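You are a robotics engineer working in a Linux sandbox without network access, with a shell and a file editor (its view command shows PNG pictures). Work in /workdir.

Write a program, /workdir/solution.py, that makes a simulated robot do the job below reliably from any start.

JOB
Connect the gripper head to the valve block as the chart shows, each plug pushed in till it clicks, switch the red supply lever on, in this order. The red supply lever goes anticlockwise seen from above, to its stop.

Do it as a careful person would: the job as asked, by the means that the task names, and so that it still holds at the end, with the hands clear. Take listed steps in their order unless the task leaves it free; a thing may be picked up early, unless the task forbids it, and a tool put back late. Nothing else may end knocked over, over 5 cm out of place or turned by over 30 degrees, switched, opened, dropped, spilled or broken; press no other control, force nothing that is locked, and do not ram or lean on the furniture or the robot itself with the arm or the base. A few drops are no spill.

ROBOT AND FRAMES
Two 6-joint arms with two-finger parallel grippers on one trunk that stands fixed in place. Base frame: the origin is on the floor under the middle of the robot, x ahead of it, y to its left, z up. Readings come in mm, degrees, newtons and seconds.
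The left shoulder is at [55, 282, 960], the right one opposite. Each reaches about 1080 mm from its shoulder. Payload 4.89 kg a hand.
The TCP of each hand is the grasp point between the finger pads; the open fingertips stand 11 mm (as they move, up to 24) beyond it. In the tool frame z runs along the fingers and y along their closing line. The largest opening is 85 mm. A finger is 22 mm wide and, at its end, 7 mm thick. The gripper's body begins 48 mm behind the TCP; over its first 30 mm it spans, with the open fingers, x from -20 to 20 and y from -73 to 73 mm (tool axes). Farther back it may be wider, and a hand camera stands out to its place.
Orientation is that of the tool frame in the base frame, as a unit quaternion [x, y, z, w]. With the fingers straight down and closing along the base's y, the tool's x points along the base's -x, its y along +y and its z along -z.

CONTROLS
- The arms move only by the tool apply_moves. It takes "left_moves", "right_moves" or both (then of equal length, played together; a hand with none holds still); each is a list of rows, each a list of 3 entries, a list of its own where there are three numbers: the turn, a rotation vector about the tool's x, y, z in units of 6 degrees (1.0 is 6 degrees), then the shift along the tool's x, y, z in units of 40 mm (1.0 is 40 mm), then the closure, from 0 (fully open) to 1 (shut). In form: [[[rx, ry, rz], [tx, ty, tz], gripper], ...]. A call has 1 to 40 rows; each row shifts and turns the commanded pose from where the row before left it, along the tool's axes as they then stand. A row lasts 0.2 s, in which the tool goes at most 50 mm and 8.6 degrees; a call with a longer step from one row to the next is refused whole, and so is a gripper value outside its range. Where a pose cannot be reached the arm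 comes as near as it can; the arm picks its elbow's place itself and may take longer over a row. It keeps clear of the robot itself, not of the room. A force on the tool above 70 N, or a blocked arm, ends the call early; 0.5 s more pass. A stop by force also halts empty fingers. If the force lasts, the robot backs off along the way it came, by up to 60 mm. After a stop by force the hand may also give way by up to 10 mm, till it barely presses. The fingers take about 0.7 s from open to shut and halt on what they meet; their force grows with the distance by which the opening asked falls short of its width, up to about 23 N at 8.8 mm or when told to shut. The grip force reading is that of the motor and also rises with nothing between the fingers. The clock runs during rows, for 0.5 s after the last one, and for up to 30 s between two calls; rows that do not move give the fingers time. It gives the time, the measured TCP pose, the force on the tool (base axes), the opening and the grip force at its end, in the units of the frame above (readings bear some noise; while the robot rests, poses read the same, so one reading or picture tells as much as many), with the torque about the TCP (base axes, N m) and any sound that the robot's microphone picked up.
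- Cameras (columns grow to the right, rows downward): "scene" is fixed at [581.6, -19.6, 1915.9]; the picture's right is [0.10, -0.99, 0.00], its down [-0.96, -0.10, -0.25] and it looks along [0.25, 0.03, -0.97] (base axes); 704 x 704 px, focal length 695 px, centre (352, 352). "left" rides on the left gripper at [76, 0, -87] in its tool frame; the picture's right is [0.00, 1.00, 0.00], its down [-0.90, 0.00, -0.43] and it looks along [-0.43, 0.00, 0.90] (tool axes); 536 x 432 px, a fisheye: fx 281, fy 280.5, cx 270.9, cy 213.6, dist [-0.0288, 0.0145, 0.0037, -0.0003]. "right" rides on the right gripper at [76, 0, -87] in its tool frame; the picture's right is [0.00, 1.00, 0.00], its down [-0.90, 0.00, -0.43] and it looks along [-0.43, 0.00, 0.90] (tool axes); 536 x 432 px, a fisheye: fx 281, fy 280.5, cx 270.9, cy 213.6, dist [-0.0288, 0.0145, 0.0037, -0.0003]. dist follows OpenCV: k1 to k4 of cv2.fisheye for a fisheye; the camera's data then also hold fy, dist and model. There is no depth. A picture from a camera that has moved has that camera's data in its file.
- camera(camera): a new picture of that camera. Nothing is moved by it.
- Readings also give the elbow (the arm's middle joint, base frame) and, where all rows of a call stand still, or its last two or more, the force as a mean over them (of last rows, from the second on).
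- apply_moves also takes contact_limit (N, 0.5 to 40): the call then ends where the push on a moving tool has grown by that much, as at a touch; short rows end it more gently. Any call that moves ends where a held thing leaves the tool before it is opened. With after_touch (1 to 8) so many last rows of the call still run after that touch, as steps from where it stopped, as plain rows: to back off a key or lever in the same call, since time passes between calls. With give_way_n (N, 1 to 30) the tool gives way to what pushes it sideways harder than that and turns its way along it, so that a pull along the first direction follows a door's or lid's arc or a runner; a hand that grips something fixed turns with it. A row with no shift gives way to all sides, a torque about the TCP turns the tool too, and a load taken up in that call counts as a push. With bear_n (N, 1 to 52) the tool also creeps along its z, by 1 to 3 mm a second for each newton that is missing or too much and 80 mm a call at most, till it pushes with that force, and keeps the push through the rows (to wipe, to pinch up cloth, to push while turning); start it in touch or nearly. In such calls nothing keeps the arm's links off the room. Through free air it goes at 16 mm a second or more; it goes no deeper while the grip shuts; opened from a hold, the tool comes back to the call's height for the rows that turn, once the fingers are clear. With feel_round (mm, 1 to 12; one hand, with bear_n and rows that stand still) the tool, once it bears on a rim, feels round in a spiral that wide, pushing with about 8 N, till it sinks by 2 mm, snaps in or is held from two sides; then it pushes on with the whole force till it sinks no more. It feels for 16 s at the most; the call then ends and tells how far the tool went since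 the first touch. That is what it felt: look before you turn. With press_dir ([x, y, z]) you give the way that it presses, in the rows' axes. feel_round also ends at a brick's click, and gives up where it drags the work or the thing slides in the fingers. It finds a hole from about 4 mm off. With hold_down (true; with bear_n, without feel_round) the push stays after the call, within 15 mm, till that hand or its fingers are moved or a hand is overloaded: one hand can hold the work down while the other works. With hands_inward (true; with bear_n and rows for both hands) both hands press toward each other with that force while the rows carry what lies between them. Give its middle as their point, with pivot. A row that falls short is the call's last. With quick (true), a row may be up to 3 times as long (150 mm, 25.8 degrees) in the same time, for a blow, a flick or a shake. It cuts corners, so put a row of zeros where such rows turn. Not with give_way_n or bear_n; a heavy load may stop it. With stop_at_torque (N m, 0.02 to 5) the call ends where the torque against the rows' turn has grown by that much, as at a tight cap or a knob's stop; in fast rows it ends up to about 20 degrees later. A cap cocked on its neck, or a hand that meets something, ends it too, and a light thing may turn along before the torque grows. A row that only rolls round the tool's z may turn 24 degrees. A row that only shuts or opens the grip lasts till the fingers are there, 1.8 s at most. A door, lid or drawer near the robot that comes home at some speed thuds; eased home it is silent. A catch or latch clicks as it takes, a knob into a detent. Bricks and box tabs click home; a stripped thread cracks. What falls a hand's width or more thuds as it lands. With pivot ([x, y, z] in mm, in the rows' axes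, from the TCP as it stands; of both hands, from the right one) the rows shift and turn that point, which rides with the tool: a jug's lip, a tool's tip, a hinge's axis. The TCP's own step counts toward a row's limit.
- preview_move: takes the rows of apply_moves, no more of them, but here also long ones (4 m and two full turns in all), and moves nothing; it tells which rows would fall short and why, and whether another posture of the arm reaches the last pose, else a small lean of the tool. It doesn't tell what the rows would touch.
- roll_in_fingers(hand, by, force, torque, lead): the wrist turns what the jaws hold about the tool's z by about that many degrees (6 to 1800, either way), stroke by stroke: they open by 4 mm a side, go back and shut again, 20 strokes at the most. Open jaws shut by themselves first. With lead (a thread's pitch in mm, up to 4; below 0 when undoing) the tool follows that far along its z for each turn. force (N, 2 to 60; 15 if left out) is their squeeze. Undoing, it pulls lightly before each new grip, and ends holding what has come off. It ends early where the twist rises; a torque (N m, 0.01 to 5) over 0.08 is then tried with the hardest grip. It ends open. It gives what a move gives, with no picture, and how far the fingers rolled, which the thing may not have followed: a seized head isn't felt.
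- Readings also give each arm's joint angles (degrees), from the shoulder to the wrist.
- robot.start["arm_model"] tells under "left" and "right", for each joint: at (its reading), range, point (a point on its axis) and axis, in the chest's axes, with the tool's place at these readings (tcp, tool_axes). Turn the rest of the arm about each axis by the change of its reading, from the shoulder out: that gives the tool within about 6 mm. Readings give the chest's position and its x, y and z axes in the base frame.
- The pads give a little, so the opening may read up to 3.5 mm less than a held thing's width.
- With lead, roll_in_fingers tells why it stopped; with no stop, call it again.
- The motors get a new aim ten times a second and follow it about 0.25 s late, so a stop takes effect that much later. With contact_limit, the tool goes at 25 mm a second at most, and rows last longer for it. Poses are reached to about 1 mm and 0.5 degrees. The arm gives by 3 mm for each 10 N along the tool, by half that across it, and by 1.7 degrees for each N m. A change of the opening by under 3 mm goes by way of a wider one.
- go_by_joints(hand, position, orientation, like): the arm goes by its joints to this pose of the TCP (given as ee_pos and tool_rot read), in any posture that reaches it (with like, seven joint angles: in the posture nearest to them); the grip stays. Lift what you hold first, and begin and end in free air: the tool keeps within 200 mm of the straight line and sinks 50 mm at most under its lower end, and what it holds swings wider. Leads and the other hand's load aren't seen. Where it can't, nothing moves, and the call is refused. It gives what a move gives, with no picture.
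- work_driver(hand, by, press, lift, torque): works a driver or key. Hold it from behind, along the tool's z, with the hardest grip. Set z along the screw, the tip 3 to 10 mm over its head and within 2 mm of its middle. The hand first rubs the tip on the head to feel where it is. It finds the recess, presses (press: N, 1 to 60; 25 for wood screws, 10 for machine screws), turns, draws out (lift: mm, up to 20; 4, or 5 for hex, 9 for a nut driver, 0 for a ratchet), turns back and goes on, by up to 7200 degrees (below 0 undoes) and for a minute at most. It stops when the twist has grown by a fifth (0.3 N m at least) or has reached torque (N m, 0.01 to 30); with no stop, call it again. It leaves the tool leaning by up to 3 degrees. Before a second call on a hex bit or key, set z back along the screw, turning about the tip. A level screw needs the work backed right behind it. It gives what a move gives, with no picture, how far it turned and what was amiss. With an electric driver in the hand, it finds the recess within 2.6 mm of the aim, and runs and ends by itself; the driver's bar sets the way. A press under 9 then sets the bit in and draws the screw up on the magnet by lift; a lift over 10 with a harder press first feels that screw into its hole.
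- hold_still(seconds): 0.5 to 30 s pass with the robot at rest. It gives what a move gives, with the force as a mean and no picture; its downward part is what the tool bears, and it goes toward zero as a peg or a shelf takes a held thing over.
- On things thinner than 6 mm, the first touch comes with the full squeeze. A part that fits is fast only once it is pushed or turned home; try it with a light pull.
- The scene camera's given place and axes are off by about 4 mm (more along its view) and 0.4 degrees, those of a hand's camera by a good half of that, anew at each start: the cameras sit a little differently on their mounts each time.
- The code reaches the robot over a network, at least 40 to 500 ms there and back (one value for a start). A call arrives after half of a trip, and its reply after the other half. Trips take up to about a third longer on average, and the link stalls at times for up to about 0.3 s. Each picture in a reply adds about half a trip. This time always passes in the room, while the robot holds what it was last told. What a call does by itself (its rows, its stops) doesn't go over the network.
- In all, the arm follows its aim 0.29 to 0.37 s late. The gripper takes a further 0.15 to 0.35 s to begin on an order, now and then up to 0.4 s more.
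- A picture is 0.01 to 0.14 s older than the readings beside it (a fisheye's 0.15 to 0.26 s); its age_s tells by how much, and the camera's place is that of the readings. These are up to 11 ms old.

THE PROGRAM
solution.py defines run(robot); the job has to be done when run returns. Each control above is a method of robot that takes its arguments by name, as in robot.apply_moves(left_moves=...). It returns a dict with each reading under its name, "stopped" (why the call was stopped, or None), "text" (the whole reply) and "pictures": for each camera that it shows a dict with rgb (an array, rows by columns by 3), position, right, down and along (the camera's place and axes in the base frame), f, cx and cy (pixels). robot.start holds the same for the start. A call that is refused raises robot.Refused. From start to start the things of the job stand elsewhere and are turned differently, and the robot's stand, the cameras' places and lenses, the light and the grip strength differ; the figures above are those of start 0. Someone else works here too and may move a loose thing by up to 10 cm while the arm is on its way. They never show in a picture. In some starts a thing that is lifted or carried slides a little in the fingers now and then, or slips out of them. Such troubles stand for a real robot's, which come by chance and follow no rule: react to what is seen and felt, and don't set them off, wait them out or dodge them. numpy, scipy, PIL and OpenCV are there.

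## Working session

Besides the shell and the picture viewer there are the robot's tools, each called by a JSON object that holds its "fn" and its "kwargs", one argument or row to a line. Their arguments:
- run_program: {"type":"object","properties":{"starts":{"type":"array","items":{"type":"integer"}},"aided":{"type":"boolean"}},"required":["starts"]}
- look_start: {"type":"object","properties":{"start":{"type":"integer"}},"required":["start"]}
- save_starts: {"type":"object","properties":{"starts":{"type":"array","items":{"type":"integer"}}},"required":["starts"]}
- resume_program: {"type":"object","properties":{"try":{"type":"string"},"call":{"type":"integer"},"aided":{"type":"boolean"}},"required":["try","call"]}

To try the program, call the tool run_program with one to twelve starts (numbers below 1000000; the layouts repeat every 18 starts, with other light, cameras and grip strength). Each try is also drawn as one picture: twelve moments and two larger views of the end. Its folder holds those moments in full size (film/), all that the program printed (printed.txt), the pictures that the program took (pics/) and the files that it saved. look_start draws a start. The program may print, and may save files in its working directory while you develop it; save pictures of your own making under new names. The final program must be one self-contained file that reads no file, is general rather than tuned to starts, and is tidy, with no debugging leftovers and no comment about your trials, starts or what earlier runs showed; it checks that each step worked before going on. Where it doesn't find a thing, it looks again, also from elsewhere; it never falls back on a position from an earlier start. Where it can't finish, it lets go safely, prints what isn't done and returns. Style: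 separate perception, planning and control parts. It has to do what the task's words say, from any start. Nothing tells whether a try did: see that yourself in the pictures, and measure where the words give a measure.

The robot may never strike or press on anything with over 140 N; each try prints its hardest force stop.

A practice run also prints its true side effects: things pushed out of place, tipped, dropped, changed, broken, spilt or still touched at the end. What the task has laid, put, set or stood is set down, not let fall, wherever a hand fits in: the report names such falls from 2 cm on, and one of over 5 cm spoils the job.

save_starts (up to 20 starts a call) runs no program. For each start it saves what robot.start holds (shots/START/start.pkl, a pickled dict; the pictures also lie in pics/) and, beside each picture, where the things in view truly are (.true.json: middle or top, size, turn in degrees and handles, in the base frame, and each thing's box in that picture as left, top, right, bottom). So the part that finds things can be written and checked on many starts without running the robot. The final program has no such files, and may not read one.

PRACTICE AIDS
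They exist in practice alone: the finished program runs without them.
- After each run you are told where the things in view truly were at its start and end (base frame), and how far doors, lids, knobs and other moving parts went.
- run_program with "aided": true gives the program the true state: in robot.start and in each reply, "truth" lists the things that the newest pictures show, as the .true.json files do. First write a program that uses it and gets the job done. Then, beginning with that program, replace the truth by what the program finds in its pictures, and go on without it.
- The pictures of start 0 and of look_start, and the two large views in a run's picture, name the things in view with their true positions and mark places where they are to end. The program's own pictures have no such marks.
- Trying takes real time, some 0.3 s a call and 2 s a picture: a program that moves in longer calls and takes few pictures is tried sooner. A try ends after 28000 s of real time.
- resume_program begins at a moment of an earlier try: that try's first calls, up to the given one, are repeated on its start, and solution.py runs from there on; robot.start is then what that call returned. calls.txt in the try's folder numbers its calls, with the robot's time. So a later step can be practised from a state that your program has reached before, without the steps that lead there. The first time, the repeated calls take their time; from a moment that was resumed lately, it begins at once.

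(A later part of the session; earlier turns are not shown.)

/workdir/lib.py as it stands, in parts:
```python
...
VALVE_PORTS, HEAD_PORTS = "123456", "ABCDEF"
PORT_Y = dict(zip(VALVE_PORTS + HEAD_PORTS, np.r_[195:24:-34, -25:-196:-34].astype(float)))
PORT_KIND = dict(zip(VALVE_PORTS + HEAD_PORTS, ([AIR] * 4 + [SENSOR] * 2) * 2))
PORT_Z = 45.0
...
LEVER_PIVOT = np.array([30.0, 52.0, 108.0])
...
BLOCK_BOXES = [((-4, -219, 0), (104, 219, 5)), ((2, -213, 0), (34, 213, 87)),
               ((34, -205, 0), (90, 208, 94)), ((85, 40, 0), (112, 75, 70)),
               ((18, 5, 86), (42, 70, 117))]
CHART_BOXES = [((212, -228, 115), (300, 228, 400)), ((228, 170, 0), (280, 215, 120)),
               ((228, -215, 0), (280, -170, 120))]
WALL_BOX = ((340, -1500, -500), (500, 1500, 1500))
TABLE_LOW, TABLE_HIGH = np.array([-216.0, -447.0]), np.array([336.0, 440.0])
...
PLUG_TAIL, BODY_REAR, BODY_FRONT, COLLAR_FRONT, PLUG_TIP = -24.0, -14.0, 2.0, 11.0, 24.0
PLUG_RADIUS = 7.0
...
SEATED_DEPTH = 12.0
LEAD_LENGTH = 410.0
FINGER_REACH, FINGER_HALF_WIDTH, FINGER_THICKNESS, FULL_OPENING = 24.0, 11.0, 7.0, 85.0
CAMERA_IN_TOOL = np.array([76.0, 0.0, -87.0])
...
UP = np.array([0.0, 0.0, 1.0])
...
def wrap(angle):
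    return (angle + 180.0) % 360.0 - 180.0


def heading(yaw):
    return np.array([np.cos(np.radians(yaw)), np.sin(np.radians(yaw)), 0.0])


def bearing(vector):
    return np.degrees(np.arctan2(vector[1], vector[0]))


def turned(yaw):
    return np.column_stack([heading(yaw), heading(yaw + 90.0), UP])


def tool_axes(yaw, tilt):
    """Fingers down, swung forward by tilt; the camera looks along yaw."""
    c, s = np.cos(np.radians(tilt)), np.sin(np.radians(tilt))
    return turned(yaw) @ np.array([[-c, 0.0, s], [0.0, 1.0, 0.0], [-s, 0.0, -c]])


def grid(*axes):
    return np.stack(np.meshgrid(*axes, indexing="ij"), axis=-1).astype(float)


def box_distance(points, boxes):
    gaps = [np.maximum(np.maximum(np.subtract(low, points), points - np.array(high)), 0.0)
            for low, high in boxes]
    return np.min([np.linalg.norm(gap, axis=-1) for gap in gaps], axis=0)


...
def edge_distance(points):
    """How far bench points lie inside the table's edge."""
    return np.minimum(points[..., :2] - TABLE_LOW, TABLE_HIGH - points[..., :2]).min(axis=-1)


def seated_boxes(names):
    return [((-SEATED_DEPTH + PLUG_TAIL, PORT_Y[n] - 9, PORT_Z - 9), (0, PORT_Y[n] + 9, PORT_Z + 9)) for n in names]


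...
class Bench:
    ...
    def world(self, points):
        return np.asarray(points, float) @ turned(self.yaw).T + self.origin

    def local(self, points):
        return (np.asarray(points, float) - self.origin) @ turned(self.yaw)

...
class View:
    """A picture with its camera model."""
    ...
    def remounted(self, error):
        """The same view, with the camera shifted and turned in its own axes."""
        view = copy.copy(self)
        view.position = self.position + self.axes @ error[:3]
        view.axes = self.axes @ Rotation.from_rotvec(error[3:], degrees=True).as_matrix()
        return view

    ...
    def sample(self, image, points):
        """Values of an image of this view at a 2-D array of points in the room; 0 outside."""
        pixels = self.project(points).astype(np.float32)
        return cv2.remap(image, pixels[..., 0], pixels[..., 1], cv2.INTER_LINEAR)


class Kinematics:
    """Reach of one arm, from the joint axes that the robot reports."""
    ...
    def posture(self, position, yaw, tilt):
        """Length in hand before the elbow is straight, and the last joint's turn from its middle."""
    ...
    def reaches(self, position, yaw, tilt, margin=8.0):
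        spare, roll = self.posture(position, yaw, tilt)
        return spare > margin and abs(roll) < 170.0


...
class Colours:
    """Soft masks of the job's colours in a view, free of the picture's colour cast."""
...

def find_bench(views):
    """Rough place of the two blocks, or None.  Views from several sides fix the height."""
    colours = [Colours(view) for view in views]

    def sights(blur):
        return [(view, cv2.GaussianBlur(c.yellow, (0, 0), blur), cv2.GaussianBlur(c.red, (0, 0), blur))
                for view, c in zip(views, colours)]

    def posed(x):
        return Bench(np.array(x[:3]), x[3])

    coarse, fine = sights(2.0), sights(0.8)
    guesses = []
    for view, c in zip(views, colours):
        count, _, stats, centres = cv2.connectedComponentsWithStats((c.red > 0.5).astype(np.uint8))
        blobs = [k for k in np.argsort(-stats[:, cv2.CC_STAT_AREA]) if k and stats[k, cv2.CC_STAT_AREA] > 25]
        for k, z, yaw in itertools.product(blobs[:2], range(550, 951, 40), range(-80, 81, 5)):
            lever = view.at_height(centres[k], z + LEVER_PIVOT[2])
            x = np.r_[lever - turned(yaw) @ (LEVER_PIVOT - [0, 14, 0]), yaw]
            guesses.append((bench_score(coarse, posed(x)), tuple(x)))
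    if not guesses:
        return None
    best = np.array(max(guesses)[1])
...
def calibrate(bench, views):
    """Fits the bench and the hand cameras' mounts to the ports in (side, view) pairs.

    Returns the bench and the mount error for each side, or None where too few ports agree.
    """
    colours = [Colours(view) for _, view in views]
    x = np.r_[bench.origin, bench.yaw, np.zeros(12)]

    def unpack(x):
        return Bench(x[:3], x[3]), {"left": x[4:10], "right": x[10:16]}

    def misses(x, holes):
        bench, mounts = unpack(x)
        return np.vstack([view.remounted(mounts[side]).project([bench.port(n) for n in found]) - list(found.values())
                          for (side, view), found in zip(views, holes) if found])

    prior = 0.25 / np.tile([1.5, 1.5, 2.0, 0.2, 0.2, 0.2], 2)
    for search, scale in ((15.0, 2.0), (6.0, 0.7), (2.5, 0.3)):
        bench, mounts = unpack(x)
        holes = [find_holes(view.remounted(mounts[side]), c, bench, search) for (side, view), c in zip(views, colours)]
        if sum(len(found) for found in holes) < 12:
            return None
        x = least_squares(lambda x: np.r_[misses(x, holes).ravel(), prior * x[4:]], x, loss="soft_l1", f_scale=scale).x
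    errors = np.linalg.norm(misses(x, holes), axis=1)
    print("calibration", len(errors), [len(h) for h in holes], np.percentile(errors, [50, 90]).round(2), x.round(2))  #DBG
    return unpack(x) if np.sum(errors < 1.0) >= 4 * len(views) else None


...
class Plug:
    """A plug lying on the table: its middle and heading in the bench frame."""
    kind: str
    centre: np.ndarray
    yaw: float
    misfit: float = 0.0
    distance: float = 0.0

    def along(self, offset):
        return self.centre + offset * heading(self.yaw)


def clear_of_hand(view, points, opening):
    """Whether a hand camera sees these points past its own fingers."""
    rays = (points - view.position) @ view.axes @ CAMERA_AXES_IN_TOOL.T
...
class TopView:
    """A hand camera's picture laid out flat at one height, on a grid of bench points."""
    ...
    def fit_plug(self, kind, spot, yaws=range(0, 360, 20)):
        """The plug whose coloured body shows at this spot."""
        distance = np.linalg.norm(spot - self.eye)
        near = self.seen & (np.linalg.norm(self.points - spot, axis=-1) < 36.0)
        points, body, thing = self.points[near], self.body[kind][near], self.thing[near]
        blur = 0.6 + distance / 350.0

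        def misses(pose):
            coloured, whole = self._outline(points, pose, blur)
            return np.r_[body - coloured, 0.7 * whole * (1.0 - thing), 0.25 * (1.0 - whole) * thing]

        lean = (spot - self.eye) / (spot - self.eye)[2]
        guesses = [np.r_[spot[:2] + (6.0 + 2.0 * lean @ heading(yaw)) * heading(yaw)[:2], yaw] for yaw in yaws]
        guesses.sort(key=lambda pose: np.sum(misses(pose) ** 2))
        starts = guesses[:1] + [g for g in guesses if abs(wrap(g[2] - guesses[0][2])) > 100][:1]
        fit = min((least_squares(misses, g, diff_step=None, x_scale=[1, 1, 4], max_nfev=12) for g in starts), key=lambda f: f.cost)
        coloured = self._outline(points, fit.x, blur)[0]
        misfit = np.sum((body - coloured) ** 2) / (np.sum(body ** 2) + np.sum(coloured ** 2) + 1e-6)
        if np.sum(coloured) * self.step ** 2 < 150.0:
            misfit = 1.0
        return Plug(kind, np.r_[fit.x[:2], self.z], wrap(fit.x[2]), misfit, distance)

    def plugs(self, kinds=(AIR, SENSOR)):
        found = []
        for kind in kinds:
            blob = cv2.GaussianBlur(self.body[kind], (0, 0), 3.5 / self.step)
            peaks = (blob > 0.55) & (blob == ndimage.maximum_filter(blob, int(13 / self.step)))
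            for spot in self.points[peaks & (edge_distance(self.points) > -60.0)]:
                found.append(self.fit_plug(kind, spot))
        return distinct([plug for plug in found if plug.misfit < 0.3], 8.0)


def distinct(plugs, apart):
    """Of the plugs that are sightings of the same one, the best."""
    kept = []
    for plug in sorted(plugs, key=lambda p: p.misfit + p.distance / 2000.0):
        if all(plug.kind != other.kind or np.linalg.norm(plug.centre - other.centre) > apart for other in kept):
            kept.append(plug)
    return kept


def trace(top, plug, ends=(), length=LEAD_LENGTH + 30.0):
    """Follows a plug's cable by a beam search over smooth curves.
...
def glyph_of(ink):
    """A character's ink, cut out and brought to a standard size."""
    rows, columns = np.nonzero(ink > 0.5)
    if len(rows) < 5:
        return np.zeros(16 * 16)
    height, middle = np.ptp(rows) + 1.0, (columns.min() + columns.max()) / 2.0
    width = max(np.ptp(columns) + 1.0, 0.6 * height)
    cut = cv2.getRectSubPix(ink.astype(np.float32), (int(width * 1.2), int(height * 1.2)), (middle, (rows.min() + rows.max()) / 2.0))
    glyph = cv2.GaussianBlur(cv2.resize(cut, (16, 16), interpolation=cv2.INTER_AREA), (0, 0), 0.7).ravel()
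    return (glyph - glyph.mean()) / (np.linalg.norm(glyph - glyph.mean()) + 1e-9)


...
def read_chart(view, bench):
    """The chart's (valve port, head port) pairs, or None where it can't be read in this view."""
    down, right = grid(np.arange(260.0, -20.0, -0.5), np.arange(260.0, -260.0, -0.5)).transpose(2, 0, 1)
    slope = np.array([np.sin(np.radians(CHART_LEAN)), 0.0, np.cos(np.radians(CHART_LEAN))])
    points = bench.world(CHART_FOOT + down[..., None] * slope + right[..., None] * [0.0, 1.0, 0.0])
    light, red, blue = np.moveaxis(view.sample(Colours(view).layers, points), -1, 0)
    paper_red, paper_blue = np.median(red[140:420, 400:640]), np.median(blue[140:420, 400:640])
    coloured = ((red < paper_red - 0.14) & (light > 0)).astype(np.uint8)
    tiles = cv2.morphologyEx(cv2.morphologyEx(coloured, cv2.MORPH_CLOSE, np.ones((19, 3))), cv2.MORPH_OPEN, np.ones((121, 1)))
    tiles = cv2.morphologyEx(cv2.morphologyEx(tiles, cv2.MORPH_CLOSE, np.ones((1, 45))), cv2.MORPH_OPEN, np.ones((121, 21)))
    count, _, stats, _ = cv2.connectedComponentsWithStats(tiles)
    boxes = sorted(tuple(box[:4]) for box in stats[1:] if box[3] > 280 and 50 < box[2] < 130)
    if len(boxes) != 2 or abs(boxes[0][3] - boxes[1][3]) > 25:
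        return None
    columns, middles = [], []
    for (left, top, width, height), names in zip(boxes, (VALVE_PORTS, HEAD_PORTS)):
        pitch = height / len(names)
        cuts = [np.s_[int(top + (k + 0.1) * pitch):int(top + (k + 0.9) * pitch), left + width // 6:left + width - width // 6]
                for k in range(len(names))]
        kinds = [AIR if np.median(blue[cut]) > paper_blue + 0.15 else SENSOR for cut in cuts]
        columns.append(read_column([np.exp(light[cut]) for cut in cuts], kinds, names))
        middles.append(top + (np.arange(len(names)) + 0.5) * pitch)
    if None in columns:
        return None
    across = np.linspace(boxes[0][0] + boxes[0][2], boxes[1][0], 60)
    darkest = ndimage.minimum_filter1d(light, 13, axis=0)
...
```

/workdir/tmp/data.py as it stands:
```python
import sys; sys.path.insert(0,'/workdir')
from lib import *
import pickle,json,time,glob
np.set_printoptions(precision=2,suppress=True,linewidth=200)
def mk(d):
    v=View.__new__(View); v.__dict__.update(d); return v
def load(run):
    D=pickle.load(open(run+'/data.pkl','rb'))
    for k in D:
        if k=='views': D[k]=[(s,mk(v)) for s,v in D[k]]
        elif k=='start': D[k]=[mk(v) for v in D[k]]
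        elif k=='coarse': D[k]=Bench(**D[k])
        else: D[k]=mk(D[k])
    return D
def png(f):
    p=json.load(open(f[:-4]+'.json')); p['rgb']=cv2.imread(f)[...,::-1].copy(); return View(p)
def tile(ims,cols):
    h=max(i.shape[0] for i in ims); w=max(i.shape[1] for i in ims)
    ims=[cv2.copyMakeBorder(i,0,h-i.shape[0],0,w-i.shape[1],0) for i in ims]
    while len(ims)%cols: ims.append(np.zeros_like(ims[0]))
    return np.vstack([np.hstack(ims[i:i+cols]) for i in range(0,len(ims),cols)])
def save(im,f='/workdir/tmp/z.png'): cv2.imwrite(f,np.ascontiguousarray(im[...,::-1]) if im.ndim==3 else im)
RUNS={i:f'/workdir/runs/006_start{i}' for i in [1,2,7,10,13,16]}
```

View /workdir/tmp/z.png

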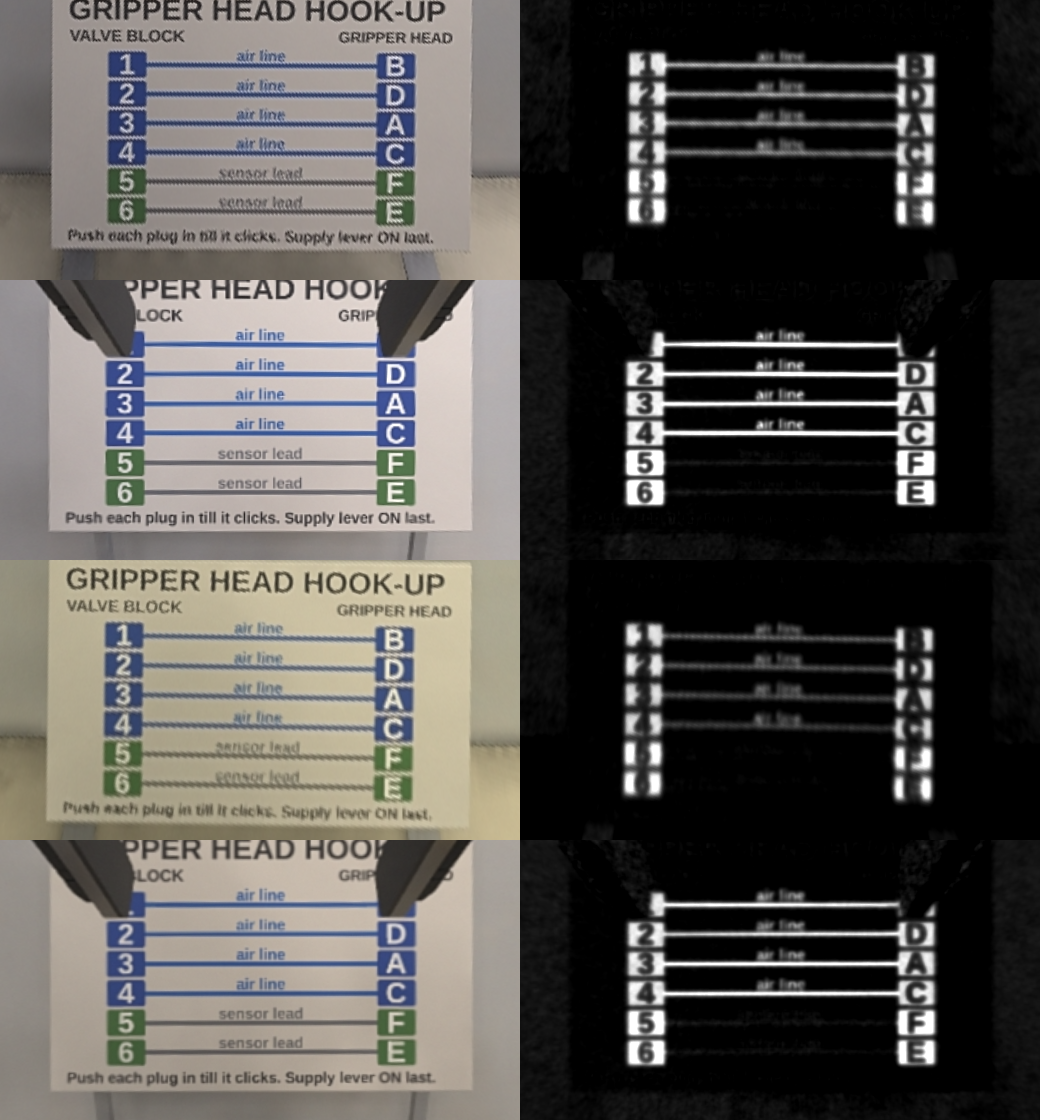

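```bash
cd /workdir && cut -c1-150 runs/003_start0/printed.txt | head -60; echo ----; cut -c1-150 runs/004_start0/printed.txt | head -90; cd tmp; python - <<'E'
from data import *
st=pickle.load(open('../shots/0/start.pkl','rb')); k=Kinematics(st,'left'); print(vars(k))
for h in (27,110,170,290,400,470,540):
    print(h,[max([x for x in range(400,1200,5) if k.reaches(np.array([55+x,282,730+h]),0,t)],default=0) for t in (0,10,20,30,40,50,60)])
E
```

```text
right go [ 919.89 -340.5   853.44] err [0.11 0.   2.66] [-0.42  0.31  0.11] t 3.6 F [0.2, -0.2, 0.8] w 85.3 None []
a [920.1, -340.6, 855.6] [-0.237, 0.956, 0.044, 0.166] [-0.1, 0.0, 0.0] [0.0, 0.01, 0.01] 85.3 0.0 5.3 None []
a [920.1, -340.6, 855.6] [-0.237, 0.956, 0.044, 0.166] [0.6, 0.1, 0.5] [0.0, -0.02, -0.01] 85.3 0.0 7.1 None []
right go [ 919.89 -340.5   853.44] err [-0.09  0.1  -1.14] [ 0.24 -0.12 -0.14] t 8.8 F [-0.5, -0.1, 0.6] w 85.3 None []
grip 1 0.0 16.7 11.1
grip 0.8 16.9 0.0 13.8
grip 0.6 34.0 0.0 16.2
right go [ 919.89 -340.5   793.44] err [-0.59  1.1  -0.24] [ 0.24 -0.12 -0.14] t 18.1 F [-0.5, 0.5, -0.1] w 34.0 None []
right go [ 919.89 -340.5   763.44] err [ 0.61  0.3  -1.04] [-0.26  0.22  0.2 ] t 20.4 F [-0.2, -0.9, 0.9] w 34.0 None []
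right go [ 919.89 -340.5   753.44] err [-0.89  0.3   1.96] [-0.01 -0.42  0.01] t 22.3 F [-2.1, 0.6, 3.7] w 34.0 None []
down [919.0, -340.2, 755.4] [-0.238, 0.955, 0.043, 0.172] [-2.1, 0.6, 3.7] [0.02, 0.01, 0.01] 34.0 0.0 22.3 None []
grip 1 13.9 22.6 25.0
shut [919.0, -340.7, 756.5] [-0.238, 0.955, 0.042, 0.17] [-0.6, -0.1, 5.6] [0.04, 0.05, 0.0] 13.9 22.6 25.0 None []
right go [ 919.89 -340.5   813.44] err [-0.29 -1.1  -3.84] [ 0.02 -0.07  0.01] t 27.4 F [-0.1, -0.7, -0.5] w 13.9 None []
right go [ 760 -300  850] err [ 0.1 -1.2  0.7] [-0.24  0.09 -0.09] t 30.6 F [0.6, -0.2, -1.2] w 13.9 None []
right go [ 759.21 -123.5   831.44] err [-0.01  2.5  -0.34] [ 0.34 -0.04 -0.06] t 34.0 F [0.9, -0.3, -0.5] w 13.9 None []
right go [ 759.21 -123.5   791.44] err [ 1.79 -1.7  -0.14] [-0.09 -0.15  0.13] t 35.9 F [-0.6, -0.1, -1.4] w 13.9 None []
right go [ 759.21 -123.5   791.44] err [-0.31  0.2  -0.04] [-0.09 -0.15  0.13] t 37.6 F [0.0, 0.0, -1.0] w 13.9 None []
right go [ 769.21 -123.5   791.44] err [-0.21  0.5  -0.74] [-0.04  0.42 -0.23] t 40.6 F [-0.9, 0.7, -0.2] w 13.9 None []
push [771.0, -122.9, 790.6] [-0.002, 0.985, 0.0, 0.17] [-0.5, -0.1, -0.6] [0.02, -0.02, 0.0] 13.9 22.2 43.0 None []
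push [772.4, -122.6, 791.4] [-0.002, 0.986, 0.0, 0.169] [-3.1, 0.7, -0.4] [0.03, 0.08, 0.0] 13.9 23.1 44.7 None []
push [772.5, -122.7, 791.6] [-0.003, 0.986, 0.001, 0.168] [-7.3, 1.4, 0.8] [0.07, 0.13, 0.03] 13.9 22.6 46.5 None []
push [772.6, -122.8, 791.6] [-0.003, 0.986, 0.0, 0.165] [-13.7, -0.2, 1.2] [0.01, 0.23, 0.05] 13.9 22.4 48.3 None []
push [773.7, -122.8, 789.6] [-0.003, 0.987, 0.0, 0.162] [-14.6, -0.2, 0.0] [-0.02, 0.31, -0.02] 13.9 23.0 50.0 None []
push [776.5, -122.5, 789.4] [-0.003, 0.987, 0.0, 0.161] [-16.7, -1.0, -1.5] [-0.03, 0.32, -0.05] 13.9 22.6 51.7 None []
push [776.7, -122.4, 789.5] [-0.003, 0.987, 0.001, 0.161] [-17.5, 0.4, -1.4] [-0.03, 0.41, -0.01] 13.9 22.6 53.5 None []
push [779.5, -122.6, 788.5] [-0.002, 0.987, 0.0, 0.16] [-18.1, -1.6, -0.9] [-0.04, 0.41, -0.04] 13.9 22.2 55.2 None []
push [780.3, -122.8, 789.1] [-0.003, 0.987, 0.0, 0.158] [-23.1, 0.2, -1.6] [-0.01, 0.47, 0.03] 13.9 23.2 56.9 None []
push [786.3, -123.2, 791.9] [-0.003, 0.986, 0.0, 0.166] [-11.9, 0.0, 1.4] [0.0, 0.21, 0.02] 13.9 22.8 58.5 None []
push [786.4, -123.0, 791.9] [-0.002, 0.987, -0.001, 0.163] [-15.9, -2.2, 2.2] [-0.01, 0.24, -0.1] 13.9 22.3 60.3 None []
push [786.7, -123.0, 791.7] [-0.003, 0.987, 0.0, 0.162] [-18.3, 0.0, 2.0] [-0.02, 0.31, -0.02] 13.9 22.8 62.0 None []
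push [787.4, -123.2, 791.3] [-0.002, 0.987, 0.0, 0.16] [-22.6, -1.7, 2.0] [0.0, 0.48, -0.05] 13.9 22.6 63.8 None []
push [788.1, -123.0, 791.0] [-0.001, 0.987, -0.001, 0.158] [-26.1, -1.7, 1.6] [-0.02, 0.53, -0.08] 13.7 22.5 65.6 None []
grip 0.68 27.5 0.1 68.8
open [788.0, -123.1, 790.9] [-0.002, 0.988, 0.0, 0.153] [0.3, 0.6, 0.1] [0.01, -0.01, 0.01] 27.5 0.1 68.8 None []
right go [ 767.48 -123.1   847.28] err [6.92 0.1  0.52] [ 0.04 -2.26  0.23] t 70.4 F [0.5, -0.2, -0.2] w 27.5 None []
right go [ 600 -300 1000] err [ 0.3 -0.5  0.4] [-0.13 -0.17 -0.09] t 73.7 F [0.0, -0.4, 0.6] w 27.5 None []
----
<class 'list'> 16
go [ 927.4 -337.8  857.7] err [-0.42 -1.51  0.7 ] [0.   0.07 0.12] t 4.0 F [ 0.3 -0.2  1. ] w 29.2 None []
go [ 927.2 -337.6  762.8] err [-0.62 -1.31 -0.2 ] [0.12 0.09 0.11] t 5.9 F [0.  0.  0.3] w 29.2 None []
fine [ 927.9 -335.3  756.9] err [-0.54 -0.33 -0.3 ] [0.12 0.09 0.11] t 7.5 F [-0.3 -0.4  0.6] w 29.2 None []
fine [ 928.2 -336.6  757. ] err [-0.16 -0.64 -0.3 ] [ 0.14 -0.02  0.11] t 9.0 F [ 0.  -0.4  0.4] w 29.2 None []
fine [ 927.8 -335.4  757. ] err [-0.18  0.25 -0.3 ] [0.12 0.09 0.11] t 10.6 F [-0.3  0.1 -0.1] w 29.2 None []
fine [ 927.9 -336.3  757. ] err [-0.1   0.23 -0.3 ] [ 0.14 -0.02  0.11] t 12.0 F [-0.5 -0.2 -0.1] w 29.2 None []
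grip [ 927.9 -336.3  757. ] err [-0.1   0.23 -0.3 ] [0.12 0.09 0.11] t 13.8 F [ 0.9 -0.2  0.2] w 13.8 None []
tip in tool [-27.03   0.15  25.02]
go [ 927.  -335.7  816.4] err [-0.82  0.59 -0.6 ] [0.12 0.09 0.11] t 15.5 F [-0.1 -0.6  0. ] w 13.8 None []
go [ 759.5 -299.5  850. ] err [-0.5  0.5  0. ] [-0.08  0.2  -0.13] t 18.0 F [ 0.6 -0.1  0. ] w 13.8 None []
go [ 766.9 -122.8  834.2] err [-1.33  0.85 -0.75] [ 0.08  0.02 -0.35] t 20.7 F [ 1.1 -0.2  0.4] w 13.8 None []
go [ 777.7 -124.4  795.6] err [-0.53 -0.75  0.65] [-0.03  0.02 -0.34] t 22.6 F [1.  0.1 0.2] w 13.8 None []
fine [ 778.5 -123.5  794.6] err [-0.26 -0.59  0.3 ] [-0.03  0.02 -0.34] t 24.1 F [1.2 0.  0.4] w 13.8 None []
fine [ 778.5 -123.5  794.5] err [ 0.   -0.44 -0.15] [-0.03  0.02 -0.34] t 25.6 F [-0.1 -0.3  0.6] w 13.8 None []
fine [ 778.5 -123.5  794.5] err [ 0.27 -0.29 -0.6 ] [-0.03  0.02 -0.34] t 27.1 F [-0.3  0.6  0.5] w 13.8 None []
fine [ 778.5 -123.5  794.5] err [ 0.54 -0.13 -1.04] [-0.03  0.02 -0.34] t 28.6 F [-0.1  0.5 -0.5] w 13.8 None []
[('air coupling', [785.0, -123.0, 775.0], -90.0, 90)] [ 809.46 -123.17  774.54]
back [ 778.5 -124.2  794.4] err [ 0.27 -0.55 -0.55] [-0.03  0.02 -0.34] t 30.8 F [ 0.1  0.  -0.2] w 13.8 None []
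tip [-5.94  0.53 -0.46]
probe 0 0 [ 786.9 -123.2  794.8] err [-5.16  0.47 -0.54] [-0.03 -0.1  -0.34] t 39.0 F [ 3.4  1.  -0.7] w 13.8 stopped in row 7 (right hand): the force
   tip [ 3.7   0.63 -0.1 ]
out [ 777.3 -123.   793.8] err [-0.93  0.2  -1.  ] [-0.    0.11 -0.  ] t 40.4 F [-0.1  0.3 -0.4] w 13.8 None []
back [ 777.5 -123.1  796. ] err [-0.73  0.55 -0.45] [0.02 0.02 0.23] t 41.9 F [0.7 0.  0.2] w 13.8 None []
tip [-5.04 -0.56  1.64]
probe 0 1.5 [ 784.  -122.9  794.9] err [-8.96  0.27 -1.14] [0.02 0.02 0.23] t 49.9 F [ 1.2  1.9 -1.1] w 13.8 stopped in row 5 (right hand): the force 
   tip [ 0.76  0.64 -0.06]
out [ 777.7 -123.7  795.6] err [-0.53 -0.8   0.7 ] [0. 0. 0.] t 51.1 F [-0.1  0.5 -0.5] w 13.8 None []
back [ 777.4 -124.5  794.5] err [-0.83 -0.85  1.05] [0.02 0.02 0.23] t 52.6 F [-0.1  0.6 -0.5] w 13.8 None []
tip [-5.34  0.64 -2.26]
probe 0 -1.5 [ 782.7 -123.1  793.9] err [-9.76 -1.23  2.46] [0.02 0.02 0.23] t 60.6 F [ 0.  -0.9  1. ] w 13.8 stopped in row 5 (right hand): the force
   tip [-0.54  0.44 -1.06]
out [ 778.4 -122.5  792.5] err [ 0.17  0.6  -1.4 ] [0. 0. 0.] t 61.9 F [0.6 0.6 0.5] w 13.8 None []
back [ 778.3 -122.6  796.6] err [ 0.07  1.05 -1.35] [-0.03  0.02 -0.34] t 63.4 F [ 0.1 -0.4 -0.2] w 13.8 None []
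tip [-5.14  0.73  2.64]
probe 0 3 [ 781.9 -123.7  797.7] err [-10.36  -0.63  -1.54] [-0.03  0.13 -0.34] t 71.4 F [-1.4  0.  -0.7] w 13.8 stopped in row 5 (right hand): the fo
   tip [-1.38  0.13  2.68]
out [ 778.4 -123.2  798.4] err [0.17 0.5  0.7 ] [ 0.   -0.11  0.  ] t 72.7 F [ 0.6 -0.6 -0.2] w 13.8 None []
back [ 778.8 -122.9  792.4] err [0.57 0.75 0.45] [0.02 0.02 0.23] t 74.2 F [ 0.3 -0.5  0. ] w 13.8 None []
tip [-4.84 -0.46 -3.66]
probe 0 -3 [ 782.  -123.6  791.3] err [-10.16   0.37   0.26] [0.02 0.02 0.23] t 82.1 F [0.1 0.  0. ] w 13.8 stopped in row 5 (right hand): the force o
   tip [-1.24 -0.06 -3.66]
out [ 779.1 -123.8  792.2] err [ 0.87 -0.2   0.9 ] [0. 0. 0.] t 83.3 F [ 0.6 -0.1 -0.4] w 13.8 None []
back [ 778.9 -122.9  796.1] err [ 0.67 -0.75  1.15] [0.02 0.02 0.23] t 84.9 F [-0.5 -0.9 -0.6] w 13.8 None []
tip [-4.24  1.94  0.04]
probe 1.5 0 [ 783.9 -122.8  795.3] err [-8.46 -1.63  0.86] [0.13 0.02 0.22] t 92.8 F [-0.3 -0.1  0.9] w 13.8 stopped in row 5 (right hand): the force 
   tip [0.66 0.69 0.34]
out [ 777.5 -122.4  795.3] err [-0.73  0.4   0.  ] [-0.11  0.    0.01] t 94.3 F [ 0.3 -0.1  0.6] w 13.8 None []
back [ 777.7 -124.4  795.2] err [-0.53  0.75  0.25] [-0.03  0.02 -0.34] t 95.8 F [-0.1 -0.6 -0.6] w 13.8 None []
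tip [-5.44 -0.97 -0.56]
probe -1.5 0 [ 784.5 -123.2  795.3] err [-8.06  2.77  0.36] [-0.04  0.02 -0.46] t 104.0 F [0.3 2.  0. ] w 13.8 stopped in row 6 (right hand): the forc
   tip [1.26 0.69 0.34]
out [ 777.7 -124.3  795.1] err [-0.53 -1.1  -0.2 ] [0.12 0.   0.1 ] t 105.3 F [-0.2  0.9 -0.3] w 13.8 None []
back [ 777.4 -122.4  795.2] err [-0.83 -1.75  0.25] [0.13 0.02 0.22] t 106.9 F [-0.4  0.1 -0.1] w 13.8 None []
tip [-4.94  2.24  0.04]
probe 3 0 [ 784.2 -122.6  795.5] err [-8.46 -3.73 -0.04] [0.5  0.13 0.42] t 115.1 F [ 0.  -2.6  0.2] w 13.8 stopped in row 5 (right hand): the force o
   tip [0.92 0.64 0.48]
out [ 777.6 -121.3  795.1] err [-0.63  1.3  -0.4 ] [-0.73 -0.46 -0.4 ] t 116.4 F [-1.  -0.2 -0.1] w 13.8 None []
back [ 777.3 -122.1  795.3] err [-0.93  1.55  0.35] [-0.6  -0.33 -0.29] t 118.0 F [0.4 0.3 0.7] w 13.8 None []
[('air coupling', [786.0, -123.0, 774.0], -90.0, 90)] [ 809.68 -122.55  774.53]
push [ 779.3 -123.8  795.1] err [-1.36  1.77 -0.44] [-0.6  -0.33 -0.29] t 126.5 F [ 0.4  0.8 -0.8] w 13.8 None []
   tip [-3.82  0.25  0.33]
push [ 781.1 -123.4  795.1] err [-1.06  2.17 -0.44] [-0.6  -0.33 -0.29] t 128.2 F [ 0.4 -1.   0.6] w 13.8 None []
   tip [-2.02  0.65  0.33]
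push [ 782.1 -123.4  795.1] err [-1.56  2.17 -0.44] [-0.6  -0.33 -0.29] t 130.1 F [ 0.   0.1 -0.4] w 13.8 None []
   tip [-1.02  0.65  0.33]
push [ 783.9 -123.8  795.2] err [-1.26  1.77 -0.34] [-0.61 -0.21 -0.41] t 131.8 F [-1.2  2.   0.5] w 13.8 None []
   tip [0.74 0.31 0.37]
push [ 785.4 -123.8  795.1] err [-1.26  1.77 -0.44] [-0.61 -0.21 -0.41] t 133.4 F [-2.9  2.4  0.1] w 13.8 None []
   tip [2.24 0.31 0.27]
push [ 787.8 -123.6  795.2] err [-0.36  1.97 -0.34] [-0.61 -0.21 -0.41] t 135.2 F [-2.4  3.1 -0.2] w 13.8 None []
   tip [4.64 0.51 0.37]
push [ 788.6 -123.8  795. ] err [-1.06  1.77 -0.54] [-0.62 -0.1  -0.52] t 137.0 F [-3.9  0.6  1.2] w 13.8 None []
   tip [5.4  0.37 0.11]
push [ 789.1 -123.5  795.1] err [-2.06  2.07 -0.44] [-0.74  0.02 -0.51] t 138.7 F [-5.9  1.7  1.8] w 13.8 None []
   tip [5.86 0.72 0.15]
push [ 789.9 -123.5  795.2] err [-2.76  2.07 -0.34] [-0.73  0.13 -0.4 ] t 140.4 F [-8.   0.9  1.4] w 13.8 None []
   tip [6.62 0.66 0.19]
push [ 790.7 -123.5  795.4] err [-3.46  2.07 -0.14] [-0.61  0.24 -0.41] t 142.1 F [-10.5   0.9   2.6] w 13.8 None []
   tip [7.38 0.61 0.32]
push [ 793.  -123.6  795.2] err [-2.66  1.97 -0.34] [-0.61  0.02 -0.41] t 143.8 F [-9.1  0.6  3.5] w 13.8 None []
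   tip [9.76 0.51 0.25]
push [ 794.8 -123.4  795.4] err [-2.36  2.17 -0.14] [-0.49  0.02 -0.3 ] t 145.5 F [-7.7 -0.9  3.4] w 13.8 None ['heard: snap']
   tip [11.56  0.61  0.44]
push [ 795.  -123.4  795.6] err [-3.66  2.17  0.06] [-0.49  0.36 -0.3 ] t 147.2 F [-13.1  -0.5   1.9] w 13.8 None []
   tip [11.64  0.61  0.46]
push [ 795.2 -123.4  795.6] err [-4.96  2.17  0.06] [-0.49  0.48 -0.3 ] t 149.0 F [-15.9   0.1   3.2] w 13.8 None []
   tip [11.8   0.61  0.39]
push [ 796.2 -123.4  795.7] err [-5.46  2.17  0.16] [-0.48  0.6  -0.19] t 150.7 F [-17.7  -0.5   4.5] w 13.8 None []
   tip [12.76  0.55  0.43]
{'base': array([ 60.1, 420. , 960. ]), 'offset': np.float64(-134.03496), 'upper_arm': np.float64(424.9807250414899), 'forearm': np.float64(392.04583737832496), 'wrist_link': np.float64(99.97296038532289), 'tool_length': np.float64(242.0000041009008)}
27 [910, 950, 990, 1015, 1040, 1050, 1055]
110 [900, 945, 985, 1020, 1045, 1060, 1065]
170 [890, 935, 975, 1010, 1040, 1060, 1070]
290 [850, 900, 945, 990, 1025, 1050, 1065]
400 [800, 850, 900, 950, 990, 1020, 1045]
470 [750, 805, 860, 915, 960, 995, 1025]
540 [695, 755, 810, 870, 920, 960, 995]
```

```bash
cd /workdir && python - <<'E'
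s=open('src/10_geometry.py').read()
s+='''
    def nearest(self, position, yaw, tilt, margin=4.0):
        """The position, drawn in towards the shoulder as far as its reach needs."""
        position = np.array(position, float)
        for _ in range(8):
            spare = self.posture(position, yaw, tilt)[0]
            if spare >= margin:
                break
            position -= (margin + 0.5 - spare) * heading(bearing(position - self.base))
        return position
'''
open('src/10_geometry.py','w').write(s)

s=open('src/20_perception.py').read()
s=s.replace('def find_bench(views):','def find_bench(views, guess=None):')
s=s.replace('''    guesses = []
    for view, c in zip(views, colours):
''','''    guesses = [(0.0, (*guess.origin, guess.yaw))] if guess else []
    for view, c in zip(views, [] if guess else colours):
''')
s+='''

def lever_angle(view, bench):
    """Where the red handle points, in the bench frame, or None where it isn't seen."""
    angles = np.arange(-130.0, 60.0)
    handle = grid(np.arange(16.0, 43.0, 2.0), [-4.0, 0.0, 4.0], [6.0]).reshape(-1, 3)
    points = np.array([LEVER_PIVOT + handle @ turned(angle).T for angle in angles])
    cover = view.sample(Colours(view).red, bench.world(points)).mean(axis=1)
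    return angles[cover > 0.9 * cover.max()].mean() if cover.max() > 0.6 else None
'''
open('src/20_perception.py','w').write(s)

s=open('src/21_ports.py').read()
s=s.replace('[1.5, 1.5, 2.0, 0.2, 0.2, 0.2]','[1.5, 1.5, 4.0, 0.25, 0.25, 0.25]')
s=s.replace('((15.0, 2.0), (6.0, 0.7), (2.5, 0.3))','((15.0, 2.0), (12.0, 1.5), (6.0, 0.7), (2.5, 0.3))')
s=s.replace('< 12:','< 8:')
open('src/21_ports.py','w').write(s)

s=open('src/23_trace.py').read()
s=s.replace('''    rows, columns = np.nonzero(ink > 0.5)
    if len(rows) < 5:
        return np.zeros(16 * 16)
''','''    labels, count = ndimage.label(ink > 0.5)
    inner = labels[len(labels) // 4:-len(labels) // 4]
    if not inner.any():
        return np.zeros(16 * 16)
    stroke = labels == np.bincount(inner[inner > 0]).argmax()
    rows, columns = np.nonzero(stroke)
    ink = ink * ndimage.binary_dilation(stroke, iterations=3)
''').replace('labels, count = ndimage.label(ink > 0.5)','labels = ndimage.label(ink > 0.5)[0]')
s=s.replace('paper_red - 0.14','paper_red - 0.18').replace('(k + 0.1) * pitch','(k + 0.08) * pitch').replace('(k + 0.9) * pitch','(k + 0.92) * pitch')
open('src/23_trace.py','w').write(s)

s=open('src/22_leads.py').read()
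s=s.replace('''    distance: float = 0.0
''','''    distance: float = 0.0
    since: int = 0
''')
s+='''

class Table:
    """What is known to lie on the table, pieced together from top views."""

    STEP = 2.0

    def __init__(self):
        self.corner = TABLE_LOW - 60.0
        self.points = grid(*(np.arange(low - 60.0, high + 60.0, self.STEP) for low, high in zip(TABLE_LOW, TABLE_HIGH)), [PLUG_RADIUS])[:, :, 0]
        self.clutter = np.full(self.points.shape[:2], 0.06, np.float32)
        self.plugs = []
        self.clock = 0

    def update(self, top):
        """Takes in a view.  A plug keeps the time since which it has lain as it does."""
        self.clock += 1
        margin = ndimage.distance_transform_edt(np.pad(top.seen, 1))[1:-1, 1:-1] * top.step
        margin *= np.linalg.norm(top.points - top.eye, axis=-1) < 1.6 * top.eye[2]
        shown = top.at(margin, self.points) > 3.0
        self.clutter[shown] = top.at(top.thing, self.points[shown])
        found = [plug for plug in top.plugs() if top.at(margin, [plug.along(-6.0)])[0] > 3.0]
        for plug in found:
            plug.since = min((old.since for old in self.plugs if old.matches(plug)), default=self.clock)
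        self.plugs = found + [old for old in self.plugs if top.at(margin, [old.centre])[0] < 15.0
                              and not any(old.matches(plug) for plug in found)]
        return found

    def clutter_at(self, points, blur=0.0):
        clutter = cv2.GaussianBlur(self.clutter, (0, 0), blur / self.STEP) if blur else self.clutter
        cells = np.moveaxis((points[..., :2] - self.corner) / self.STEP, -1, 0)
        return ndimage.map_coordinates(clutter, cells, order=1)


def shift_in_hand(view, bench, kind, centre, yaw):
    """How far ahead of its expected place the held plug sits, or None where it isn't seen."""
    offsets = np.arange(-22.0, 16.0, 0.25)
    ridge = grid(offsets, [-1.5, 0.0, 1.5], [PLUG_RADIUS])[:, :, 0] @ turned(yaw).T + centre
    body = view.sample(Colours(view).body[kind], bench.world(ridge)).mean(axis=1) > 0.6
    runs, count = ndimage.label(body)
    lengths = np.bincount(runs[body], minlength=1)
    if not count or lengths.max() * 0.25 < 7.0:
        return None
    return offsets[runs == lengths.argmax()].max() - BODY_FRONT
'''
s=s.replace('''        return self.centre + offset * heading(self.yaw)
''','''        return self.centre + offset * heading(self.yaw)

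    def matches(self, other):
        return self.kind == other.kind and np.linalg.norm(self.centre - other.centre) < 12.0
''')
s=s.replace('''        return distinct([plug for plug in found if plug.misfit < 0.3], 8.0)


def distinct(plugs, apart):
    """Of the plugs that are sightings of the same one, the best."""
    kept = []
    for plug in sorted(plugs, key=lambda p: p.misfit + p.distance / 2000.0):
        if all(plug.kind != other.kind or np.linalg.norm(plug.centre - other.centre) > apart for other in kept):
            kept.append(plug)
    return kept
''','''        found.sort(key=lambda plug: plug.misfit)
        return [plug for k, plug in enumerate(found) if plug.misfit < 0.2 and not any(plug.matches(p) for p in found[:k])]
''')
s=s.replace("    distance: float = 0.0\n","").replace("misfit, distance)","misfit)")
open('src/22_leads.py','w').write(s)
E
cat > src/30_planning.py <<'E'


# ======================================================================================
# Planning
# ======================================================================================

SIDES = {"left": 1.0, "right": -1.0}
TILT_COST = {10.0: 0.0, 0.0: 0.5, 20.0: 0.6, 30.0: 2.0, 40.0: 4.0}
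TWIST_COST = {0.0: 0.0, -12.0: 1.5, 12.0: 1.5, -24.0: 4.0, 24.0: 4.0}
TABLE_CLEARANCE = 1.5
HOVER, SAFE_HEIGHT = 70.0, 175.0
HANG_HEIGHT, HANG_SETBACK = LEAD_LENGTH + 130.0, 45.0


@dataclass
class Grasp:
    """A pose of the hand in the base frame at which it takes hold of a plug or a cable."""
    side: str
    plug: Plug
    position: np.ndarray
    yaw: float
    tilt: float
    twist: float
    cost: float

    @property
    def opening(self):
        return 26.0 + 0.4 * abs(self.twist)


def hand_hull(opening):
    """Points on the outside of the hand, in the tool frame."""
    half = opening / 2.0
    sections = [(24, 11, half + 7), (5, 11, half + 10), (-13, 12, half + 14), (-27, 18, half + 32),
                (-45, 20, 0.6 * half + 47), (-63, 20, 0.3 * half + 61), (-85, 38, 0.3 * half + 55),
                (-120, 42, 42), (-170, 45, 45), (-230, 60, 60)]
    rim = [(i, j) for i, j in itertools.product((-1, -0.5, 0, 0.5, 1), repeat=2) if max(abs(i), abs(j)) == 1]
    camera = CAMERA_IN_TOOL + grid([-25, 0, 22], [-24, 0, 24], [-35, 8]).reshape(-1, 3)
    return np.vstack([[(i * x, j * y, z) for z, x, y in sections for i, j in rim], camera])


def grip_offset(tilt):
    """The TCP from the middle of a plug that lies on the table: (along the plug, 0, up)."""
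    c, s = np.cos(np.radians(tilt)), np.sin(np.radians(tilt))
    return np.array([8.0 - FINGER_REACH * s - FINGER_HALF_WIDTH * c, 0.0,
                     TABLE_CLEARANCE + FINGER_REACH * c + FINGER_HALF_WIDTH * s - PLUG_RADIUS])


class Planner:
    """Chooses which plug goes next, in which hand, and where a lead's other end is laid."""

    def __init__(self, bench, table, kinematics):
        self.bench, self.table, self.kinematics = bench, table, kinematics
        self.setbacks = []

    def clearance(self, position, yaw, tilt, opening, seated):
        hull = self.bench.local(position + hand_hull(opening) @ tool_axes(yaw, tilt).T)
        return box_distance(hull, BLOCK_BOXES[1:] + CHART_BOXES + [WALL_BOX] + seated_boxes(seated)).min()

    def hover(self, grasp):
        return self.kinematics[grasp.side].nearest(grasp.position + HOVER * UP, grasp.yaw, grasp.tilt, 8.0)

    def grasp(self, side, plug, tilt, twist, seated):
        """The grasp with this tilt and this twist from the plug's axis, or None."""
        position = self.bench.world(plug.centre + turned(plug.yaw + twist) @ grip_offset(tilt))
        yaw = wrap(self.bench.yaw + plug.yaw + twist)
        for yaw in (yaw, yaw - 360.0 * np.sign(yaw)):
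            if self.kinematics[side].reaches(position + 25.0 * UP, yaw, tilt, 5.0):
                break
        else:
            return None
        grasp = Grasp(side, plug, position, yaw, tilt, twist, TILT_COST[tilt] + TWIST_COST[twist])
        clearance = min(self.clearance(spot, yaw, tilt, grasp.opening, seated) for spot in (position, self.hover(grasp)))
        soles = grid(np.arange(-16.0, 11.0, 2.0), np.r_[-23:-11:2, 13:24:2], [0.0]).reshape(-1, 3) @ turned(plug.yaw + twist).T + plug.centre
        if clearance < 3.0 or box_distance(soles - [0, 0, 4], BLOCK_BOXES[:1]).min() < 0.5:
            return None
        grasp.cost += max(20.0 - clearance, 0.0) / 5.0 + 14.0 * self.table.clutter_at(soles).mean()
        grasp.cost += sum(1.5 + 1.5 * (old.tilt == tilt and old.twist == twist) for old in self.setbacks
                          if np.linalg.norm(old.plug.centre - plug.centre) < 25.0)
        return grasp

    def grasps(self, plug, seated, twists=TWIST_COST):
        options = (self.grasp(side, plug, tilt, twist, seated) for side, tilt, twist in itertools.product(SIDES, TILT_COST, twists))
        return sorted((grasp for grasp in options if grasp), key=lambda grasp: grasp.cost)

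    def can_insert(self, side, name, tilt):
        seat = self.bench.world(np.array([6.0 - SEATED_DEPTH, PORT_Y[name], PORT_Z + 20.0]) + grip_offset(tilt))
        return self.kinematics[side].reaches(seat, self.bench.yaw, tilt, 6.0)

    def hang_pose(self, side, spot, height):
        """The pose at which the far plug of the held lead hangs over a spot, or None."""
        position = self.bench.world([spot[0] + HANG_SETBACK, spot[1], height])
        return next(((position, self.bench.yaw, tilt) for tilt in (15.0, 25.0, 35.0, 45.0)
                     if self.kinematics[side].reaches(position, self.bench.yaw, tilt)), None)

    def open_spots(self, near, low, high):
        """Places before the blocks, between two distances from a point, and what speaks against each."""
        spots = grid(np.arange(-165.0, -64.0, 10.0), np.arange(-390.0, 391.0, 15.0), [PLUG_RADIUS]).reshape(-1, 3)
        span = np.linalg.norm(spots[:, :2] - near[:2], axis=1)
        cost = (20.0 * self.table.clutter_at(spots, 22.0) + np.maximum(100.0 - edge_distance(spots), 0.0) / 25.0
                + np.maximum(100.0 - box_distance(spots, BLOCK_BOXES), 0.0) / 12.0 + np.maximum(low - span, 0.0) / 25.0)
        for plug in self.table.plugs:
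            cost += 3.0 * np.exp(-np.sum((spots - plug.centre) ** 2, axis=1) / 70.0 ** 2)
        order = [k for k in np.argsort(cost) if span[k] <= high]
        return spots[order], cost[order]

    def landing(self, side, first, second, seated):
        """(cost, spot) for laying down the far plug of a lead that goes into the first port."""
        tail = np.array([-40.0, PORT_Y[first], PLUG_RADIUS])
        best = (np.inf, None)
        for spot, cost in itertools.islice(zip(*self.open_spots(tail, 190.0, 275.0)), 0, 90, 2):
            if cost >= best[0]:
                break
            if self.hang_pose(side, spot, HANG_HEIGHT):
                laid = Plug(PORT_KIND[first], spot, bearing(spot - tail))
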